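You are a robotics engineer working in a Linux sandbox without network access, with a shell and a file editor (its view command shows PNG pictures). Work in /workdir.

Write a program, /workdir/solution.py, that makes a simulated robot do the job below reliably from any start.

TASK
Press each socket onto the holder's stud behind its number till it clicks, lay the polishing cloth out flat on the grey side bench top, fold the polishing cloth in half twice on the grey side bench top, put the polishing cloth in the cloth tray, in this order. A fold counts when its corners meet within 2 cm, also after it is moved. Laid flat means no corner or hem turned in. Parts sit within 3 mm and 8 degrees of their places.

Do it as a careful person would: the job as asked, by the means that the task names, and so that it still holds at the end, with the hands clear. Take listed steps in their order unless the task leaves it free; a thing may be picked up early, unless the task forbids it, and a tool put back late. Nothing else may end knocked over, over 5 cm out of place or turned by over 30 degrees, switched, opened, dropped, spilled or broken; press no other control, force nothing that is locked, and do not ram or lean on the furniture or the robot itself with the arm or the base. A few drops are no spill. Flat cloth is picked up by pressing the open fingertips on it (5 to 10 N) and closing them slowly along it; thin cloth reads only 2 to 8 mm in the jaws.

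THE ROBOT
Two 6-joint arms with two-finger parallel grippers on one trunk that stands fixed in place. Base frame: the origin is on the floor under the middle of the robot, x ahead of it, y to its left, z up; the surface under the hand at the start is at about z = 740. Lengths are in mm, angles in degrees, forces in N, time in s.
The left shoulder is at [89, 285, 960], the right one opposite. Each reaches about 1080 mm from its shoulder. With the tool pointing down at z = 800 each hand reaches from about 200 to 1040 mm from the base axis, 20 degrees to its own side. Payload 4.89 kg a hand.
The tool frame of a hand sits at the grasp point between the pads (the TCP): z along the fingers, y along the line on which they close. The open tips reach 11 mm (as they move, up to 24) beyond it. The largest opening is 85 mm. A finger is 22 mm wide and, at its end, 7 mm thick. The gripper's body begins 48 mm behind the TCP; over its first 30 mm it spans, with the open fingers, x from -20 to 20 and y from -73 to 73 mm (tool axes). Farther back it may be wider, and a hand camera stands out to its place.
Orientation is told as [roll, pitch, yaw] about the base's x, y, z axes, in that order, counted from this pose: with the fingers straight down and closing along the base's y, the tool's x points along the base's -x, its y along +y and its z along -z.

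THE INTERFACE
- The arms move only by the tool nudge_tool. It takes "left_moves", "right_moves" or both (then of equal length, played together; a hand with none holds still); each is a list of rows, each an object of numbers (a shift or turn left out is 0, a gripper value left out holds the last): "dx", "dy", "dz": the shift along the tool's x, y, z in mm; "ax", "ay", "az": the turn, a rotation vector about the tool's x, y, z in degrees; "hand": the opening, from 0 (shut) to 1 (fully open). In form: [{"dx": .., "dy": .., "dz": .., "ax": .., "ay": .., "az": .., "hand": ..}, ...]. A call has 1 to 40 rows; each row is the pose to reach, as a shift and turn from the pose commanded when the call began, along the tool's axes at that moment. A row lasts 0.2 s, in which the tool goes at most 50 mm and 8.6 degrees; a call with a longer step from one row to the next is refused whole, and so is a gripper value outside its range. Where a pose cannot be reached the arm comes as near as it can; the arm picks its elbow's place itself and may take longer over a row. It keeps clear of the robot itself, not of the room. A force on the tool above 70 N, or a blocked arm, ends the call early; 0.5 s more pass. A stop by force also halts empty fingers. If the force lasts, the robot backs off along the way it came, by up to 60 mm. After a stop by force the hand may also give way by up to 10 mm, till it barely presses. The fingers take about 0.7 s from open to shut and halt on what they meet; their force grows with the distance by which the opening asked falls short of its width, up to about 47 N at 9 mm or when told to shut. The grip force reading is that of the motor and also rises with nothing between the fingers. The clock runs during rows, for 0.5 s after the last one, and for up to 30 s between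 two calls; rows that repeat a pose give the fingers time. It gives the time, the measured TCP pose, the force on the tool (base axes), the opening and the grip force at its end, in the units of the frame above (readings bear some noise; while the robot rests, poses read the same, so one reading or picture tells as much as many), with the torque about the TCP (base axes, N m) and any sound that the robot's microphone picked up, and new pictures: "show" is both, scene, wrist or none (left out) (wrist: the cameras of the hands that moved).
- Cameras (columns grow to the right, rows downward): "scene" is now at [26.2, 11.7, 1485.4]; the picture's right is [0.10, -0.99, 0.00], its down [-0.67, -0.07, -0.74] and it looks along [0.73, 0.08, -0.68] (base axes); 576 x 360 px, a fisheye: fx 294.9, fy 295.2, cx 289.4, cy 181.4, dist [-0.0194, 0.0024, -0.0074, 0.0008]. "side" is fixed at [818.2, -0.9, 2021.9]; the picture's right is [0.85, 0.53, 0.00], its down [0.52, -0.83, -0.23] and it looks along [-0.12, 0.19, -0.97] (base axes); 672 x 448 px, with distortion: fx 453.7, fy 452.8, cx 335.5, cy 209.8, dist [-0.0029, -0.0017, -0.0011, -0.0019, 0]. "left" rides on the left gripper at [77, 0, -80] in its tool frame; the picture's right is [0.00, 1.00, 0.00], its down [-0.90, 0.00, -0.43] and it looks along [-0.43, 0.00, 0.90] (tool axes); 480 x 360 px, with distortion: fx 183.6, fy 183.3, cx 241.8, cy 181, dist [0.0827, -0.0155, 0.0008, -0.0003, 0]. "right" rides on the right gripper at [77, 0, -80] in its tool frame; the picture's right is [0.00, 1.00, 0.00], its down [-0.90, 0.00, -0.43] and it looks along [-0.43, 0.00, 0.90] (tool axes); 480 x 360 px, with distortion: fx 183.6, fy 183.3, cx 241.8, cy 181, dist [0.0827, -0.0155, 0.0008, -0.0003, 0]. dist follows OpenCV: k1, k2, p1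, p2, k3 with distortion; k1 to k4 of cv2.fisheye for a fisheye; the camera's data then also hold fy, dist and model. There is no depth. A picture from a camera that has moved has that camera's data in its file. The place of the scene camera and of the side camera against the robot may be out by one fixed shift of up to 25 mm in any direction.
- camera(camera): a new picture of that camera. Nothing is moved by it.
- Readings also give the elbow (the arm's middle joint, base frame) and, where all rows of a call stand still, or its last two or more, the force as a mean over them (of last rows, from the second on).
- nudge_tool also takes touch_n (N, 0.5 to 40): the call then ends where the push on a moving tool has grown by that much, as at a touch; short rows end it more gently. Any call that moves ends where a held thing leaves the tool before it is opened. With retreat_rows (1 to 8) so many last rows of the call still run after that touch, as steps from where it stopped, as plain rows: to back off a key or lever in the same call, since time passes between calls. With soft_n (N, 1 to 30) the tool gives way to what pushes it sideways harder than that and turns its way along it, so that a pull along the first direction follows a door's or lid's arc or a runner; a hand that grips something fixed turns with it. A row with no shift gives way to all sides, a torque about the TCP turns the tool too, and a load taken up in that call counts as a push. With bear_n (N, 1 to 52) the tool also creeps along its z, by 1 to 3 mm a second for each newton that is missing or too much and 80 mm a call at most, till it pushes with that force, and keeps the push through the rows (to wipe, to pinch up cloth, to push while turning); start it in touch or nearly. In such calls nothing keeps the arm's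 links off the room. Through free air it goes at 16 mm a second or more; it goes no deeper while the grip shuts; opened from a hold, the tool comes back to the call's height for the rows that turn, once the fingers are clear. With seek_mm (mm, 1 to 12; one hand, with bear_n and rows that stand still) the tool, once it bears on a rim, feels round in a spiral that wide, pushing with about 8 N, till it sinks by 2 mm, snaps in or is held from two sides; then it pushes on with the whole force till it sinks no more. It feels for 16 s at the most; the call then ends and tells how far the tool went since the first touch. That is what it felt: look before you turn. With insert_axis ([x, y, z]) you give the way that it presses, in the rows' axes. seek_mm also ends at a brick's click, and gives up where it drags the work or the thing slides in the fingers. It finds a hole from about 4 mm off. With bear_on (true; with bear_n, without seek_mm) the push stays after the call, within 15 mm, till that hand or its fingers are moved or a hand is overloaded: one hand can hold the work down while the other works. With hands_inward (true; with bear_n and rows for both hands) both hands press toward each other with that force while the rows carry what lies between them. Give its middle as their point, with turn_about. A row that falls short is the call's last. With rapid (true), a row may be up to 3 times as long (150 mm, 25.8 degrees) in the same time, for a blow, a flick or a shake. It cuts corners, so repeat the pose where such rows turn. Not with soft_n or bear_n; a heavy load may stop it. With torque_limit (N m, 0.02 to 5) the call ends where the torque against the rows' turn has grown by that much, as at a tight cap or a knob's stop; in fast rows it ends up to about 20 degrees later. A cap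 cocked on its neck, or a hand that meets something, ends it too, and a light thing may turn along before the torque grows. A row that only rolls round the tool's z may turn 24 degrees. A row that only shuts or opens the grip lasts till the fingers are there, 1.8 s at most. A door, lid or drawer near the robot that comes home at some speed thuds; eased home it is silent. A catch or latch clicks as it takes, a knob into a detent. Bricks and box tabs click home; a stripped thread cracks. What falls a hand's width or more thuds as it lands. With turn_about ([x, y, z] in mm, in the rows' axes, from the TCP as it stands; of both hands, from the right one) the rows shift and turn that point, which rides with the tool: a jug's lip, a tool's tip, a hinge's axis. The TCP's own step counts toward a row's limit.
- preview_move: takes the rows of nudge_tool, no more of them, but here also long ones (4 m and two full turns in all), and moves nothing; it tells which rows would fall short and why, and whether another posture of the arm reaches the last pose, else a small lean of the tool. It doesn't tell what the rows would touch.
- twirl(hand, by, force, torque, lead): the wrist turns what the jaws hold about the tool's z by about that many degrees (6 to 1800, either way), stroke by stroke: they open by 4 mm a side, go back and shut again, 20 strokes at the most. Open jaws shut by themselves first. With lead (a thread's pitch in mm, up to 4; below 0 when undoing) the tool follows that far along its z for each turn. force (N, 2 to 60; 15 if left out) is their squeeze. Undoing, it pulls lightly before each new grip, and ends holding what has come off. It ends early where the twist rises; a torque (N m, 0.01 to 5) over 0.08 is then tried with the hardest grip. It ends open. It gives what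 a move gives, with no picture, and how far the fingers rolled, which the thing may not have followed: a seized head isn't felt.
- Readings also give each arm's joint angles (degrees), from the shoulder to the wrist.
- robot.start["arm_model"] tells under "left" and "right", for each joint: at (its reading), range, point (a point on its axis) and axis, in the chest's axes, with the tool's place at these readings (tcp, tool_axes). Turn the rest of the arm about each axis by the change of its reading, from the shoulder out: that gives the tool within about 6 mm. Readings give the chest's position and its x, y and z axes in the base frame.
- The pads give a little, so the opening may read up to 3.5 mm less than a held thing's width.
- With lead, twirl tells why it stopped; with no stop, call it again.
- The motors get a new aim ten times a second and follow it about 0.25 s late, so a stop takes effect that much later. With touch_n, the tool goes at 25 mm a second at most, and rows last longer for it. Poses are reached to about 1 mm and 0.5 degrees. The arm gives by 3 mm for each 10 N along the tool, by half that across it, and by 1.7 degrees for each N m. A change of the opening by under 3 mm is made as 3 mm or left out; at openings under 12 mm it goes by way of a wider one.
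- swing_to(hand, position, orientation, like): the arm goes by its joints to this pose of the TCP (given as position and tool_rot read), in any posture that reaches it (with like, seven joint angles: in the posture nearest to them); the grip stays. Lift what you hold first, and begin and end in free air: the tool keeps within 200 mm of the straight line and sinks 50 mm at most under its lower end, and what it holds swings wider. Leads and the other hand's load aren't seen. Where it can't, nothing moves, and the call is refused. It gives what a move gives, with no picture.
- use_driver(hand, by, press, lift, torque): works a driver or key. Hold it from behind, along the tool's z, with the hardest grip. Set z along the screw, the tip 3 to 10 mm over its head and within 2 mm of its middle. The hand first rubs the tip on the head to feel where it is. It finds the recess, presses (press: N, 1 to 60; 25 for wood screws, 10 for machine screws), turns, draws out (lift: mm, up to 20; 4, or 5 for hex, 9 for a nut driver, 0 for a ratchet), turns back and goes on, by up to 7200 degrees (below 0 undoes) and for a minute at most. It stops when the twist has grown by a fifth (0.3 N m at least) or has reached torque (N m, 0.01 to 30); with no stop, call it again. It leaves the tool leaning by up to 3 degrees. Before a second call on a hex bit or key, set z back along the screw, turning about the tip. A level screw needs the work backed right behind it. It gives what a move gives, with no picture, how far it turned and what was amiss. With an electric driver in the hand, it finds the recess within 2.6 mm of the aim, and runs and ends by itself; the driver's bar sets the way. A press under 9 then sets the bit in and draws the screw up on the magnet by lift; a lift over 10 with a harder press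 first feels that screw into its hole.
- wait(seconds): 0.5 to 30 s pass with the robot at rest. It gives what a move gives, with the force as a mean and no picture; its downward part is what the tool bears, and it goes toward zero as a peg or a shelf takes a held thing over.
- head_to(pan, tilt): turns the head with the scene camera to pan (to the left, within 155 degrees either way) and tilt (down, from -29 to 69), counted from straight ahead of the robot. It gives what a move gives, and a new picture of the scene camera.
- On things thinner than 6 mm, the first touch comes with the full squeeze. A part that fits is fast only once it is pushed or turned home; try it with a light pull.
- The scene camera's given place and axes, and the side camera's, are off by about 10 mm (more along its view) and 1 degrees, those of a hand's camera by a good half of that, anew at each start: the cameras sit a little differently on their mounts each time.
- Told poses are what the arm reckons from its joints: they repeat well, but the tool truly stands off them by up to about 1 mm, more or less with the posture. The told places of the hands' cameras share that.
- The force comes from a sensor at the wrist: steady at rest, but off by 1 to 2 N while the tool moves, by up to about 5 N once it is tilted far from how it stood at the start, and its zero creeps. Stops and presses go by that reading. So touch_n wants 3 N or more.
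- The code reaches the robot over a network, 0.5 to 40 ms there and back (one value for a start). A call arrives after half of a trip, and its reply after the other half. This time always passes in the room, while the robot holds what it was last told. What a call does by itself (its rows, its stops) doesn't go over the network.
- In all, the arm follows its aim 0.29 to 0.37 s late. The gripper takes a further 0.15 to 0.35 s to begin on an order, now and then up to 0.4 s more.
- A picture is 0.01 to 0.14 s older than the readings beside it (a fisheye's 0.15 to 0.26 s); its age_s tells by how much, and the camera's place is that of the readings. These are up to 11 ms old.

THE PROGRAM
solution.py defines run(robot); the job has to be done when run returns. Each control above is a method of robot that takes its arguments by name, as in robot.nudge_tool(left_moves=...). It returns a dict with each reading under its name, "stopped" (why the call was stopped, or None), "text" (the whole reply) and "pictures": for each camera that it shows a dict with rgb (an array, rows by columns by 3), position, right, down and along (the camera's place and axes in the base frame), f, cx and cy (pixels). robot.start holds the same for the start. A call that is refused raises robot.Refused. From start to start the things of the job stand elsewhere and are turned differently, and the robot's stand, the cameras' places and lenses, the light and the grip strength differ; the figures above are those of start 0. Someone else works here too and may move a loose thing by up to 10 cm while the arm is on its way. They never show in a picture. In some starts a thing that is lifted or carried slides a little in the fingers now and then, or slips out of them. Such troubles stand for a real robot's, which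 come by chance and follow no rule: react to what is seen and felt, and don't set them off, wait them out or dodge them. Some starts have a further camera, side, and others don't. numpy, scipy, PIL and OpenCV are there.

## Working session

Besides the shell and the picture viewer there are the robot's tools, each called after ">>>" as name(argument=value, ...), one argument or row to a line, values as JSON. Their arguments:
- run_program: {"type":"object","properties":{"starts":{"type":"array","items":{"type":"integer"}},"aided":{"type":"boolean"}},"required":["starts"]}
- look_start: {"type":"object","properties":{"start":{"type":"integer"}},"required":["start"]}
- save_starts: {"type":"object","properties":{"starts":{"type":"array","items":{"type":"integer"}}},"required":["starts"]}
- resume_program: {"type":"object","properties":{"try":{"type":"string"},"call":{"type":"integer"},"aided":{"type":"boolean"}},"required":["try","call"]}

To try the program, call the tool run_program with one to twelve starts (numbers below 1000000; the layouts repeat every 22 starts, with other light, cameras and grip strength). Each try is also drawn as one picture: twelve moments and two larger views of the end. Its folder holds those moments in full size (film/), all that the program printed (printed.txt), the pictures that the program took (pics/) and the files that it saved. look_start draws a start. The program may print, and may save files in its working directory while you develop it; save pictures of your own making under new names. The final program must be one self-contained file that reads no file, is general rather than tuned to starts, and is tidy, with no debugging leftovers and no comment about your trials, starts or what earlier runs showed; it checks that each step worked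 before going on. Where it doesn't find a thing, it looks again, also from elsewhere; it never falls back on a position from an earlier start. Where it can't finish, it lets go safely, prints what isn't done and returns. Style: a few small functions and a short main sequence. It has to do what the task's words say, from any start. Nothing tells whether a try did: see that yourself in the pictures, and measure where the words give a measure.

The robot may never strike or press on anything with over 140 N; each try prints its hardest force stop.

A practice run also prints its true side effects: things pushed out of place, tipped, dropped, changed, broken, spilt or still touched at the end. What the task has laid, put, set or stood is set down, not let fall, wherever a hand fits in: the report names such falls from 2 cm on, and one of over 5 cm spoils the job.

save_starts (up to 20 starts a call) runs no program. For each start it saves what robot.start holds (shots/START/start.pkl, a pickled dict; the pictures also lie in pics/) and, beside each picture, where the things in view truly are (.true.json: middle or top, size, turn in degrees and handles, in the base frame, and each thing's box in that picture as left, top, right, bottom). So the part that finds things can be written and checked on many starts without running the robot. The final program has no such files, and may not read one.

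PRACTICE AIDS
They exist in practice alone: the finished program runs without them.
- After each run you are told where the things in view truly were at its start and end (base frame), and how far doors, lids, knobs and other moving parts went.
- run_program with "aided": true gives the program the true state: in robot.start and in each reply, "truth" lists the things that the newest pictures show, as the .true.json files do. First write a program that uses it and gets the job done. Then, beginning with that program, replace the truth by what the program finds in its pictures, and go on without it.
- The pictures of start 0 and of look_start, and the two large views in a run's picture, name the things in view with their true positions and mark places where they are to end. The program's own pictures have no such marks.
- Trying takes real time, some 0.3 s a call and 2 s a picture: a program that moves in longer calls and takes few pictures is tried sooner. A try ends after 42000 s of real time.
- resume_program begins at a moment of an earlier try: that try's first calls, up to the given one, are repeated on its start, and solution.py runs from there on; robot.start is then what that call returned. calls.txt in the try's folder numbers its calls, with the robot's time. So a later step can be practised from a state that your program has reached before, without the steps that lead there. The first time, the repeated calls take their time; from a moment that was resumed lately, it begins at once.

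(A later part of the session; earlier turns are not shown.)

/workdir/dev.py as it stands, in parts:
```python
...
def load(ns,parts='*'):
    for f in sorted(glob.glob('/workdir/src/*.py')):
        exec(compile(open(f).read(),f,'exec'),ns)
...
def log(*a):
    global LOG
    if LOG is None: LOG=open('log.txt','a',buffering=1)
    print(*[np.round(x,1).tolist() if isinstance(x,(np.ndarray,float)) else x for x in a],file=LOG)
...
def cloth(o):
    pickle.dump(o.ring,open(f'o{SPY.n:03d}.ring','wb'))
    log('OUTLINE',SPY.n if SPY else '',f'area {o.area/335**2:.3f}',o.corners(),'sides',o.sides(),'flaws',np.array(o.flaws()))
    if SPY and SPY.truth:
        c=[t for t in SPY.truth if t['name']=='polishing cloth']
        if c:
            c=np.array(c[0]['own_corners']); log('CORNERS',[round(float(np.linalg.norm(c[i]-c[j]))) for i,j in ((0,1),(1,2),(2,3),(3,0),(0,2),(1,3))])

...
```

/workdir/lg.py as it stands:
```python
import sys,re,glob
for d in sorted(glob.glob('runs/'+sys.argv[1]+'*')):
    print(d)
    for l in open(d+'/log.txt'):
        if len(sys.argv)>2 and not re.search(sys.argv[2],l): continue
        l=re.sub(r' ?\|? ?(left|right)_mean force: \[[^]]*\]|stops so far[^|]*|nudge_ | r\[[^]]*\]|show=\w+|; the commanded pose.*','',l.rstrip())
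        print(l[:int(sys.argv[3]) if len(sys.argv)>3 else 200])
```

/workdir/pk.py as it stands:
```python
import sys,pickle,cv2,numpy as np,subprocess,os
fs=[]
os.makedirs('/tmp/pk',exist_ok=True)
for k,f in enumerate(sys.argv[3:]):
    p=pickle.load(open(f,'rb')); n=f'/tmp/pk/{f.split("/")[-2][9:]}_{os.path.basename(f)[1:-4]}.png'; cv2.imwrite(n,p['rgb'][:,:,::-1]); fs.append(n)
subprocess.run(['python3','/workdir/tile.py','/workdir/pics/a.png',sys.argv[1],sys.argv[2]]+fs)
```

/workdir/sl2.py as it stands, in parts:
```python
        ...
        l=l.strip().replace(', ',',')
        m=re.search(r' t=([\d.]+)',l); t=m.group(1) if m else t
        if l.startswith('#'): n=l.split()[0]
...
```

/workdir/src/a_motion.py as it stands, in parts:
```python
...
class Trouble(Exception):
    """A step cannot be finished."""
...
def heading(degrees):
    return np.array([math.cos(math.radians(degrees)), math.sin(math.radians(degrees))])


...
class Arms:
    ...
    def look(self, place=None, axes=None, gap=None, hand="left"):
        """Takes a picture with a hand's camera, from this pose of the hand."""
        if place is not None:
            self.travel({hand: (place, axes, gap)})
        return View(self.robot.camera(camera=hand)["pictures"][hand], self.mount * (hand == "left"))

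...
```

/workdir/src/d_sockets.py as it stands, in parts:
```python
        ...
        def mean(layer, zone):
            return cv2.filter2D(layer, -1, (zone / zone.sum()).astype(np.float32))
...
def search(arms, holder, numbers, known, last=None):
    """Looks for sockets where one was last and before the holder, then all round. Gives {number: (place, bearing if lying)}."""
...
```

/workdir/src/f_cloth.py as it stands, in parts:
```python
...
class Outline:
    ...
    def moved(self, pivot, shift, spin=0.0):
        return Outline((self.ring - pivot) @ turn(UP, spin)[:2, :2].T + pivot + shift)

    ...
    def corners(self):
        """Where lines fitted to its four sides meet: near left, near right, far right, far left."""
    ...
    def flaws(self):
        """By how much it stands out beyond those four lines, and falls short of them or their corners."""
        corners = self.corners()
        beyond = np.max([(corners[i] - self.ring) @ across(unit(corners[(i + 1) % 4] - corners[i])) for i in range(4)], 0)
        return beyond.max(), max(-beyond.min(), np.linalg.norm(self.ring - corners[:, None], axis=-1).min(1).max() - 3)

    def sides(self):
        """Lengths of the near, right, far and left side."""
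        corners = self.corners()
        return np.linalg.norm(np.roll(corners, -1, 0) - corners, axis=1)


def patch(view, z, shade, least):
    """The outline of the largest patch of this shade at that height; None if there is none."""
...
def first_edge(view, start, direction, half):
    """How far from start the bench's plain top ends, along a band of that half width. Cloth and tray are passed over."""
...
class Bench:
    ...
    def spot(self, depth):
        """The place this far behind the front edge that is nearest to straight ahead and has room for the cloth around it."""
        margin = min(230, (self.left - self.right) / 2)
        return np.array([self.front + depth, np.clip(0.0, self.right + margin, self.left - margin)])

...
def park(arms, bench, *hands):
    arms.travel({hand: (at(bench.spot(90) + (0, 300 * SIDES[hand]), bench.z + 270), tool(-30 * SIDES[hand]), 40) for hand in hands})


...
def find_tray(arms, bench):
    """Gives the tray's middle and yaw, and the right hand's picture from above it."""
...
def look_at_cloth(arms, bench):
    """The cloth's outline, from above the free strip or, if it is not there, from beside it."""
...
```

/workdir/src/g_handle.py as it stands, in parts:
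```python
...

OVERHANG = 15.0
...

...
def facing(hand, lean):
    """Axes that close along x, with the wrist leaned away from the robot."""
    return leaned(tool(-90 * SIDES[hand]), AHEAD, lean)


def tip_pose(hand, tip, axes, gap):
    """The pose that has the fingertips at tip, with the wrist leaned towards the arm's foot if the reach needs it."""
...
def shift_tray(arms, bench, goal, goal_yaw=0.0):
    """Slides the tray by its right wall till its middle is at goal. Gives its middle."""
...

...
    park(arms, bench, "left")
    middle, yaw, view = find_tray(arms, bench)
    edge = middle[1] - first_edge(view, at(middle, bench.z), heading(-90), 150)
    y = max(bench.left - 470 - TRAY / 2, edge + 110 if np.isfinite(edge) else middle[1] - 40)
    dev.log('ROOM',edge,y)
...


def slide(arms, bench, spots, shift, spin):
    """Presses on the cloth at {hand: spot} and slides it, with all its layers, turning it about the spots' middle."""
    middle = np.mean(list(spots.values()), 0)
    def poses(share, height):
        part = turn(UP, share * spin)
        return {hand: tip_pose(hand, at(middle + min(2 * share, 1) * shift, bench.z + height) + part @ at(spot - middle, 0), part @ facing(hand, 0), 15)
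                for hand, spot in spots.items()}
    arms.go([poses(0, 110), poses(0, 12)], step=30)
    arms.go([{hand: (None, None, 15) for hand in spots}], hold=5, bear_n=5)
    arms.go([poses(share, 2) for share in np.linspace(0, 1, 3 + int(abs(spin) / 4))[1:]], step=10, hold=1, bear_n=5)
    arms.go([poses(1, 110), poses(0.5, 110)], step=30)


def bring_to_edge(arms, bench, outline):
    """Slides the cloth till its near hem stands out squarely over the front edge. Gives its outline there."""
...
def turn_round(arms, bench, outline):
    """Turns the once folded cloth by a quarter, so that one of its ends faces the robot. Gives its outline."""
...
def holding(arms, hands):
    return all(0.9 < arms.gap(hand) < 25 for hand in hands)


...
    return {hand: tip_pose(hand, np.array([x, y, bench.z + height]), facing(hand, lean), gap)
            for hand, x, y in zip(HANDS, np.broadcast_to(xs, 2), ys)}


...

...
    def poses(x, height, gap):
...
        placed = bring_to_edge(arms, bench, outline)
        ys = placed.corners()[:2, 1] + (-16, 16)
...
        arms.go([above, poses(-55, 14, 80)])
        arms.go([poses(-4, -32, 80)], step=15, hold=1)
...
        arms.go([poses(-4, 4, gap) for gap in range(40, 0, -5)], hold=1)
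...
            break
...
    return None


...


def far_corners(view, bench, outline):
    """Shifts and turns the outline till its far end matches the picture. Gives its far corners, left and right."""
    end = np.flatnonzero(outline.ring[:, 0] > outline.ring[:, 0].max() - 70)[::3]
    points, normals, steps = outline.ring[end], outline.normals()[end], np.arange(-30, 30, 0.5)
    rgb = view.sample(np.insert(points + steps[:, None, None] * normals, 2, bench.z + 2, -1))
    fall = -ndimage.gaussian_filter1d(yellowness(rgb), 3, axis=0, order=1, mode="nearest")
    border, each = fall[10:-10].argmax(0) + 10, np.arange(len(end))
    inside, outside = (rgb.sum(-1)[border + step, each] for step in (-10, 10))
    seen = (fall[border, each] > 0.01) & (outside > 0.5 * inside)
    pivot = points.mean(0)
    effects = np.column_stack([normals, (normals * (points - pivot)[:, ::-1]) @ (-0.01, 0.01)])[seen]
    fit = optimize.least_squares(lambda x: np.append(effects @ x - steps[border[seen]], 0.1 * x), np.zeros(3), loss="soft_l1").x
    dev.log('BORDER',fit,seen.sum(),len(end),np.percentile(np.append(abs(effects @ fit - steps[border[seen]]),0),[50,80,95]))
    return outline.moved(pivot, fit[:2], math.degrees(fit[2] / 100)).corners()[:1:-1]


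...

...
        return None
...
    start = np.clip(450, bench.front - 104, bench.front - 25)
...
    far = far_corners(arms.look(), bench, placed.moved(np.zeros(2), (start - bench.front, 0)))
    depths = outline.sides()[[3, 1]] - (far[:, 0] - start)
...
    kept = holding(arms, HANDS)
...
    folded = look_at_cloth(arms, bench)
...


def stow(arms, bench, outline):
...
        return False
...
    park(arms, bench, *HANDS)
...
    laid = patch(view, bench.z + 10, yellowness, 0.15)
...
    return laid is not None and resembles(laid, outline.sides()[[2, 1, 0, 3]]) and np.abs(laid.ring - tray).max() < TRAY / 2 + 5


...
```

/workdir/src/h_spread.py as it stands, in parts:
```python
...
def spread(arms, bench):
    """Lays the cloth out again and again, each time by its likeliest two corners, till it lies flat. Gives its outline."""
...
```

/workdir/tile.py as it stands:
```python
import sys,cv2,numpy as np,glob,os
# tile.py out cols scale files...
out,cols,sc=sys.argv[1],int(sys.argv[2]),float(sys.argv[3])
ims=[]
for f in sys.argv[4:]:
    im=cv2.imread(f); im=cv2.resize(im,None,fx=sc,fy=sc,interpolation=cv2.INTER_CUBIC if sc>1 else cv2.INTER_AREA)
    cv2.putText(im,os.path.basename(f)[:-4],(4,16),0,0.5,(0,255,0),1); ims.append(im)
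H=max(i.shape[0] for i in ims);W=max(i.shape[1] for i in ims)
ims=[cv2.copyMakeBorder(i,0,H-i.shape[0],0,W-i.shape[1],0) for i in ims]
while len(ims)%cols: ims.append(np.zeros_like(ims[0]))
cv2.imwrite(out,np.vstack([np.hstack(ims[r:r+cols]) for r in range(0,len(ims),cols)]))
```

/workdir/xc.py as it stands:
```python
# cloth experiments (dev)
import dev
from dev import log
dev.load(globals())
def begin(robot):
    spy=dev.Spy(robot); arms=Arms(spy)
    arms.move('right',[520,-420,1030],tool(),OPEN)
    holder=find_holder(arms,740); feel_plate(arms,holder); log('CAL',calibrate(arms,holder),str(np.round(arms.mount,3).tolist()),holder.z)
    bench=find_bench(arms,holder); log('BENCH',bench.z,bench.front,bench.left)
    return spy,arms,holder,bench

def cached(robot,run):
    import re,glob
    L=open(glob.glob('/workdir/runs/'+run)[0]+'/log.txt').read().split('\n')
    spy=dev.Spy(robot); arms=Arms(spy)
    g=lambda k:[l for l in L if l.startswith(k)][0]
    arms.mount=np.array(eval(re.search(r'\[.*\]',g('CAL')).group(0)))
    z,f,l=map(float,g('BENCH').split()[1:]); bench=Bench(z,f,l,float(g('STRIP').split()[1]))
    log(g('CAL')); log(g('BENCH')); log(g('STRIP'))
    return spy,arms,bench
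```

>>> resume_program(
  try="042_start14",
  call=137,
  aided=true,
)

```text
start 14: the program ran to its end; ended at 391 s after 46 calls; force stops 0; side effects: none; picture: runs/046_start14/film.png
truly, at the start (base frame, mm): ten millimetre socket middle [570.0, 449.0, 763.0], turned -90.0 degrees; eleven millimetre socket middle [630.0, 425.0, 763.0], turned -53.0 degrees; twelve millimetre socket middle [570.0, 304.0, 763.0], turned -16.0 degrees; thirteen millimetre socket middle [630.0, 328.0, 763.0], turned 21.0 degrees; fourteen millimetre socket middle [630.0, 522.0, 763.0], turned 58.0 degrees; fifteen millimetre socket middle [570.0, 352.0, 763.0], turned 95.0 degrees; seventeen millimetre socket middle [630.0, 376.0, 763.0], turned 132.0 degrees; nineteen millimetre socket middle [570.0, 401.0, 763.0], turned 169.0 degrees; twenty-one millimetre socket middle [630.0, 473.0, 763.0], turned -154.0 degrees; twenty-two millimetre socket middle [570.0, 498.0, 763.0], turned -117.0 degrees; twenty-four millimetre socket middle [630.0, 279.0, 763.0], turned -80.0 degrees; polishing cloth middle [700.0, 8.0, 760.0], its own corners [[709.0, 138.0, 741.0], [690.0, 18.0, 741.0], [642.0, -115.0, 741.0], [689.0, -96.0, 752.0]], 20% lying open; grey side bench top top [813.0, 95.0, 740.0], turned -90.0 degrees; cloth tray inside top [652.0, -291.0, 744.0], turned -91.0 degrees; draining pan middle [600.0, 400.0, 746.0], turned -90.0 degrees; socket holder middle [770.0, 375.0, 751.0], turned -90.0 degrees
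truly, at the end (base frame, mm): ten millimetre socket middle [570.0, 449.0, 763.0], turned -90.0 degrees; eleven millimetre socket middle [630.0, 425.0, 763.0], turned -53.0 degrees; twelve millimetre socket middle [570.0, 304.0, 763.0], turned -16.0 degrees; thirteen millimetre socket middle [630.0, 328.0, 763.0], turned 21.0 degrees; fourteen millimetre socket middle [630.0, 522.0, 763.0], turned 58.0 degrees; fifteen millimetre socket middle [570.0, 352.0, 763.0], turned 95.0 degrees; seventeen millimetre socket middle [630.0, 376.0, 763.0], turned 132.0 degrees; nineteen millimetre socket middle [570.0, 401.0, 763.0], turned 169.0 degrees; twenty-one millimetre socket middle [630.0, 473.0, 763.0], turned -154.0 degrees; twenty-two millimetre socket middle [570.0, 498.0, 763.0], turned -117.0 degrees; twenty-four millimetre socket middle [630.0, 279.0, 763.0], turned -80.0 degrees; polishing cloth middle [671.0, -289.0, 748.0], its own corners [[613.0, -388.0, 748.0], [611.0, -385.0, 747.0], [623.0, -387.0, 745.0], [615.0, -387.0, 750.0]], 27% lying open; grey side bench top top [813.0, 95.0, 740.0], turned -90.0 degrees; cloth tray inside top [656.0, -289.0, 744.0], turned -75.0 degrees; cloth tray middle [656.0, -289.0, 757.0], turned -75.0 degrees
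```

```bash
cd /workdir && python lg.py 046 'CLOTH|FACES|MISS|TRAY|STOW|OUTLINE|CORNERS| stow |reach|stop|leant' 150; python pk.py 3 1 $(ls runs/046_start14/p*right.pkl | awk 'NR>3' | head -6)
```

```text
runs/046_start14
    CLOTH [[769, -80, 742], [779, -78, 743], [779, -78, 750], [766, -79, 741]] 0.26 756.0
OUTLINE 3 area 0.253 [[614.0, 90.4], [612.0, -78.1], [781.3, -81.4], [781.6, 87.1]] sides [168.5, 169.3, 168.5, 167.7] flaws [2.8, 2.9]
CORNERS [10, 7, 16, 3, 13, 13]
TRAY [647.5, -341.4] [239.0, 239.5] -2.0
TRAY [591.7, -245.6] [239.3, 238.3] -0.4
    CLOTH [[623, -75, 742], [632, -73, 743], [632, -73, 750], [620, -74, 741]] 0.27 756.0
    CLOTH [[617, -75, 743], [621, -73, 743], [617, -74, 750], [614, -75, 741]] 0.25 763.0
FACES [3.6, 6.5]
#25 stow t=352.5 (42s) L[519.7,77.7,967.3] F[-0.3,0.2,-0.3] g3.6/48 R[519.5,-57.9,967.5] F[0.3,-0.5,-0.4] g6.1/20 
    CLOTH [[530, -73, 800], [534, -70, 797], [540, -74, 803], [526, -69, 804]] 0.06 967.0
#26 stow t=356.6 (37s) L[431.2,-177.4,871.4] F[0.0,0.0,0.3] g3.6/47 R[430.7,-313.1,873.4] F[0.5,-0.2,-0.5] g6.1/20 
    CLOTH [[428, -329, 705], [432, -326, 702], [438, -330, 708], [425, -325, 709]] 0.05 873.0
#27 stow t=362.1 (58s) L[663.0,-176.9,783.9] F[-0.5,0.4,2.7] g4.0/48 R[662.2,-314.2,786.4] F[-0.4,0.0,2.0] g6.1/20 
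    CLOTH [[529, -329, 748], [527, -326, 747], [539, -331, 745], [529, -328, 750]] 0.21 786.0
#28 stow t=363.8 (14s) L[663.0,-177.0,784.9] F[-0.2,0.2,0.2] g23.9/0 R[662.2,-314.3,786.4] F[-0.2,-0.4,0.0] g23.9/0
#29 stow t=366.1 (9s) L[671.1,-177.2,891.1] F[0.0,0.5,-0.1] g23.9/0 R[670.3,-314.0,893.0] F[0.0,-0.3,-0.2] g23.9/0
    CLOTH [[529, -329, 748], [527, -326, 747], [539, -331, 745], [531, -328, 750]] 0.25 760.0
TRAY [591.7, -245.7] [238.9, 238.3] -0.4
OUTLINE 32 area 0.253 [[523.9, -164.0], [524.1, -328.9], [696.1, -330.1], [693.7, -163.1]] sides [164.9, 172.1, 167.1, 169.8] flaws [2.6, 1.5]
CORNERS [4, 13, 10, 3, 11, 5]
STOWED [18.0, -1.1] [-3.6, 2.7, -1.4, 2.1] True
TRAY [591.9, -245.7] [238.8, 238.3] -0.4
    CLOTH [[613, -388, 748], [611, -385, 747], [623, -387, 745], [615, -387, 750]] 0.27 760.0
TRAY [651.8, -289.7] [237.9, 238.9] 14.4
OUTLINE 46 area 0.257 [[568.6, -229.3], [612.7, -391.2], [778.4, -350.6], [733.2, -186.5]] sides [167.8, 170.6, 170.2, 170.0] flaws [6.9, 4.2]
CORNERS [4, 12, 9, 3, 10, 5]
```

View /workdir/pics/a.png

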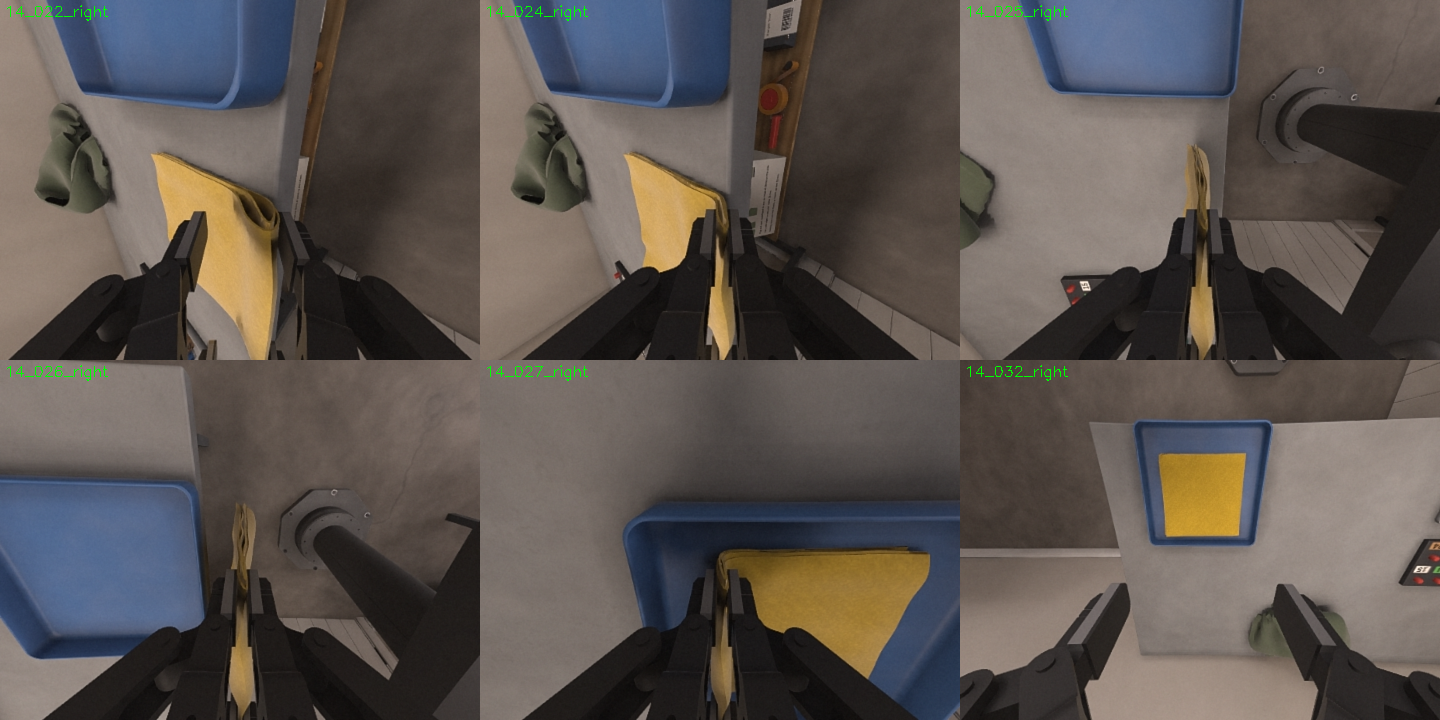

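```bash
cd /workdir && python - <<'EOF'
p='src/g_handle.py'; s=open(p).read()
a=s.index("def take_hem"); b=s.index("def far_corners")
s=s[:a]+'''def by_hem(bench, xs, ys, height, lean, gap=0.0):
    """Poses of both hands, closing along x, with their fingertips at these xs and ys."""
    return {hand: tip_pose(hand, np.array([x, y, bench.z + height]), facing(hand, lean), gap)
            for hand, x, y in zip(HANDS, np.broadcast_to(xs, 2), ys)}


def take_hem(arms, bench, outline):
    """Brings the near hem out over the front edge, lifts it on the lower fingers and shuts on its faces beside the corners.

    Gives the outline there and the hands' ys; None if it could not be taken."""
    def poses(x, height, gap):
        return by_hem(bench, bench.front + x + gap / 2 * heading(SCOOP)[0], ys, height + gap / 2 * heading(SCOOP)[1], -SCOOP, gap)
    for _ in range(2):
        placed = bring_to_edge(arms, bench, outline)
        ys = placed.corners()[:2, 1] + (-16, 16)
        above = by_hem(bench, bench.front + 20, ys + (50, -50), 190, 0, 80)
        arms.go([above, poses(-55, 14, 80)])
        arms.go([poses(-4, -32, 80)], step=15, hold=1)
        arms.go([poses(-4, 4 - 6 * rows, 45 + 6 * rows) for rows in range(5, -1, -1)], hold=1)
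        arms.go([poses(-4, 4, gap) for gap in range(40, 0, -5)], hold=1)
        arms.go([{hand: (None, None, 0) for hand in HANDS}], show='wrist')
        dev.log('FACES',[arms.gap(hand) for hand in HANDS])
        if holding(arms, HANDS):
            return placed, ys
        arms.go([poses(-4, 0, 30), poses(-55, 14, 30), above], step=20)
        seen = look_at_cloth(arms, bench)
        if not resembles(seen, outline.sides()):
            break
        outline = seen
    return None


def resembles(outline, sides):
    """Whether this is a clean rectangle with these sides."""
    dev.log('EXCESS',outline.sides() - sides)
    return np.abs(outline.sides() - sides).max() < 12 and max(outline.flaws()) < 10


'''+s[b:]
s=s.replace("OVERHANG = 15.0","OVERHANG = 15.0\nSCOOP = 42.0")
a=s.index("def fold")
s=s[:a]+'''def fold(arms, bench, outline, beyond):
    """Takes the near hem by its corners and lays it on the far edge. Gives the new outline; None unless that is half the old one.

    Drawing the cloth along taut shows how deep the hem sits in each hand. beyond is an allowance for far corners that curl up."""
    taken = take_hem(arms, bench, outline)
    if not taken:
        return None
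    placed, ys = taken
    start = np.clip(450, bench.front - 104, bench.front - 25)
    arms.go([by_hem(bench, x, ys, height, -SCOOP) for x, height in ((bench.front - 10, 16), (start, 20))], step=14, hold=1)
    arms.go([by_hem(bench, start + x, ys, height, lean) for x, height, lean in ((70, 100, -30), (165, 115, 0))], step=14, hold=1)
    far = far_corners(arms.look(), bench, placed.moved(np.zeros(2), (start - bench.front, 0)))
    depths = outline.sides()[[3, 1]] - (far[:, 0] - start)
    ends = far[:, 0] - np.clip(depths, 0, 30) + beyond
    dev.log('AIM',far,depths,ends,far[:, 1].mean() - ys.mean())
    ys = ys + far[:, 1].mean() - ys.mean()
    arms.go([by_hem(bench, ends + x, ys, height, lean) for x, height, lean in ((-45, 60, 25), (0, 18, 30))], step=12, hold=1, show='wrist')
    kept = holding(arms, HANDS)
    arms.go([by_hem(bench, ends, ys, 21, 30, 16)], hold=1)
    arms.go([by_hem(bench, ends + x, ys, height, lean, 16) for x, height, lean in ((30, 21, 30), (35, 60, 25), (0, 130, 0))], step=12)
    folded = look_at_cloth(arms, bench)
    sure = kept and 0 < depths.min() and depths.max() < 27
    dev.log('FOLDED',kept,sure)
    return folded if resembles(folded, outline.sides() * (1, 0.5, 1, 0.5)) and sure else None


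def stow(arms, bench, outline):
    """Takes the folded cloth by its crease and draws it over the tray's near wall, the corners trailing. True if it lies there as folded."""
    x, y = shift_tray(arms, bench, bench.spot(110) - (0, 255))
    taken = take_hem(arms, bench, outline)
    if not taken:
        return False
    ys = taken[1]
    arms.go([by_hem(bench, bench.front + ahead, ys, height, lean) for ahead, height, lean in ((-10, 25, -SCOOP), (10, 110, -25), (40, 205, 0))], step=16)
    ys = ys + y - ys.mean()
    arms.go([by_hem(bench, x - 160, ys, height, 0) for height in (205, 110)], step=25, hold=2)
    arms.go([by_hem(bench, x + ahead, ys, height, 0) for ahead, height in ((-100, 105), (0, 70), (62, 22))], step=12, hold=1)
    dev.log('KEPT',[arms.gap(h) for h in HANDS])
    arms.go([by_hem(bench, x + 62, ys, 24, 0, 24)], hold=1)
    arms.go([by_hem(bench, x + 70, ys, 130, 0, 24)], step=15)
    park(arms, bench, *HANDS)
    tray, _, view = find_tray(arms, bench)
    laid = patch(view, bench.z + 10, yellowness, 0.15)
    if laid: dev.cloth(laid); dev.log('STOWED',laid.middle-tray)
    return laid is not None and resembles(laid, outline.sides()[::-1][[1, 2, 3, 0]]) and np.abs(laid.ring - tray).max() < TRAY / 2 + 5


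def put_cloth_away(arms, bench):
    """Spreads, folds and stows the cloth; whenever a step's check fails, begins again with spreading it."""
    arms.halt_on_loss = False
    home, aside = plan_room(arms, bench)
    try:
        for _ in range(4):
            bench.right = shift_tray(arms, bench, aside)[1] + TRAY / 2
            dev.log('STRIP',bench.right,bench.left)
            flat = spread(arms, bench)
            dev.log('FLAT')
            half = fold(arms, bench, flat, 2)
            quarter = half and fold(arms, bench, turn_round(arms, bench, half), -3)
            if quarter and stow(arms, bench, quarter):
                return
            dev.log('REDO')
        raise Trouble("the cloth does not lie neatly folded in its tray")
    finally:
        shift_tray(arms, bench, *home)
'''
s=s.replace("outline.sides()[::-1][[1, 2, 3, 0]]","outline.sides()[[2, 1, 0, 3]]")
a=s.index("def make_room"); b=s.index("def slide")
s=s[:a]+'''def plan_room(arms, bench):
    """Gives the tray's middle and yaw, and a place for it as far to the right as the cloth needs and the bench allows."""
    park(arms, bench, "left")
    middle, yaw, view = find_tray(arms, bench)
    edge = middle[1] - first_edge(view, at(middle, bench.z), heading(-90), 150)
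    y = max(bench.left - 470 - TRAY / 2, edge + 110 if np.isfinite(edge) else middle[1] - 40)
    dev.log('ROOM',edge,y)
    return (middle, yaw), np.array([bench.front + 140, y])


'''+s[b:]
s=s.replace('''    if seen.sum() < 15:
        return None
''','')
s=s.replace("np.percentile(abs(effects @ fit - steps[border[seen]]),[50,80,95])","np.percentile(np.append(abs(effects @ fit - steps[border[seen]]),0),[50,80,95])")
open(p,'w').write(s)
EOF
cat > solution.py <<'EOF'
import sys; sys.path.insert(0,'/workdir')
from xc import *
def run(robot):
    spy,arms,holder,bench=begin(robot)
    put_cloth_away(arms,bench); log('DONE')
EOF
python - <<'EOF'
import dev; dev.load(globals())
print(facing('left',-42)[:,1], heading(42))
EOF
cat > cs.py <<'EOF'
# cs.py RUN : cloth summary
import sys,glob,re
for d in sorted(glob.glob('runs/'+sys.argv[1]+'*'),key=lambda d:int(d.split('start')[1])):
    L=open(d+'/log.txt').read().split('\n'); out=[]; lays=0; cl=co=fl=''
    for l in L:
        if 'CLOTH' in l: cl=l
        if l.startswith('CORNERS'): co=l[8:]
        if l.startswith('OUTLINE'): fl=l.split('flaws')[1]
        if l.startswith('BENCH'): out.append(l[12:])
        if l.startswith('SPAN'): lays+=1
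        if l.startswith('MISSED'): out.append('miss')
        if l.startswith('FLAT'): out.append(f'FLAT({lays})'); lays=0
        if l.startswith('FACES'): out.append('\n   g'+l[6:])
        if l.startswith('AIM'): out.append('d'+re.findall(r'\]\] (\[[^]]*\])',l)[0])
        if l.startswith('STOWED'): out.append(l)
        if l.startswith('FOLDED') and 'False' in l: out.append(l)
        if l.startswith('EXCESS'):
            c=eval(re.search(r'\[\[.*\]\]',cl).group(0)) if cl else []
            rel=[tuple(a-b for a,b in zip(p,min(c,key=lambda q:(abs(q[1]-p[1])>100,q[1])))) for p in c]
            out.append('ex'+str([round(x) for x in eval(l[7:])])+' fl'+str([round(x) for x in eval(fl)])+' C'+co+(' '+str(c) if len(sys.argv)>2 else ''))
        if l.startswith(('REDO','DONE')): out.append(l)
        m=re.search(r'^#(\d+) \S+ (\S*).*?(leant on something, up to \d+|thud|left the tool|out of reach|arm was blocked|force limit)',l)
        if m: out.append(f'<{m[1]} {m[2]} {m[3]}>')
    t=re.findall(r't=([\d.]+)','\n'.join(L))
    print(d[9:],'t',t[-1],' '.join(out).replace(', ',','))
EOF
```

```text
[7.43144825e-01 2.22044605e-16 6.69130606e-01] [0.74314483 0.66913061]
```

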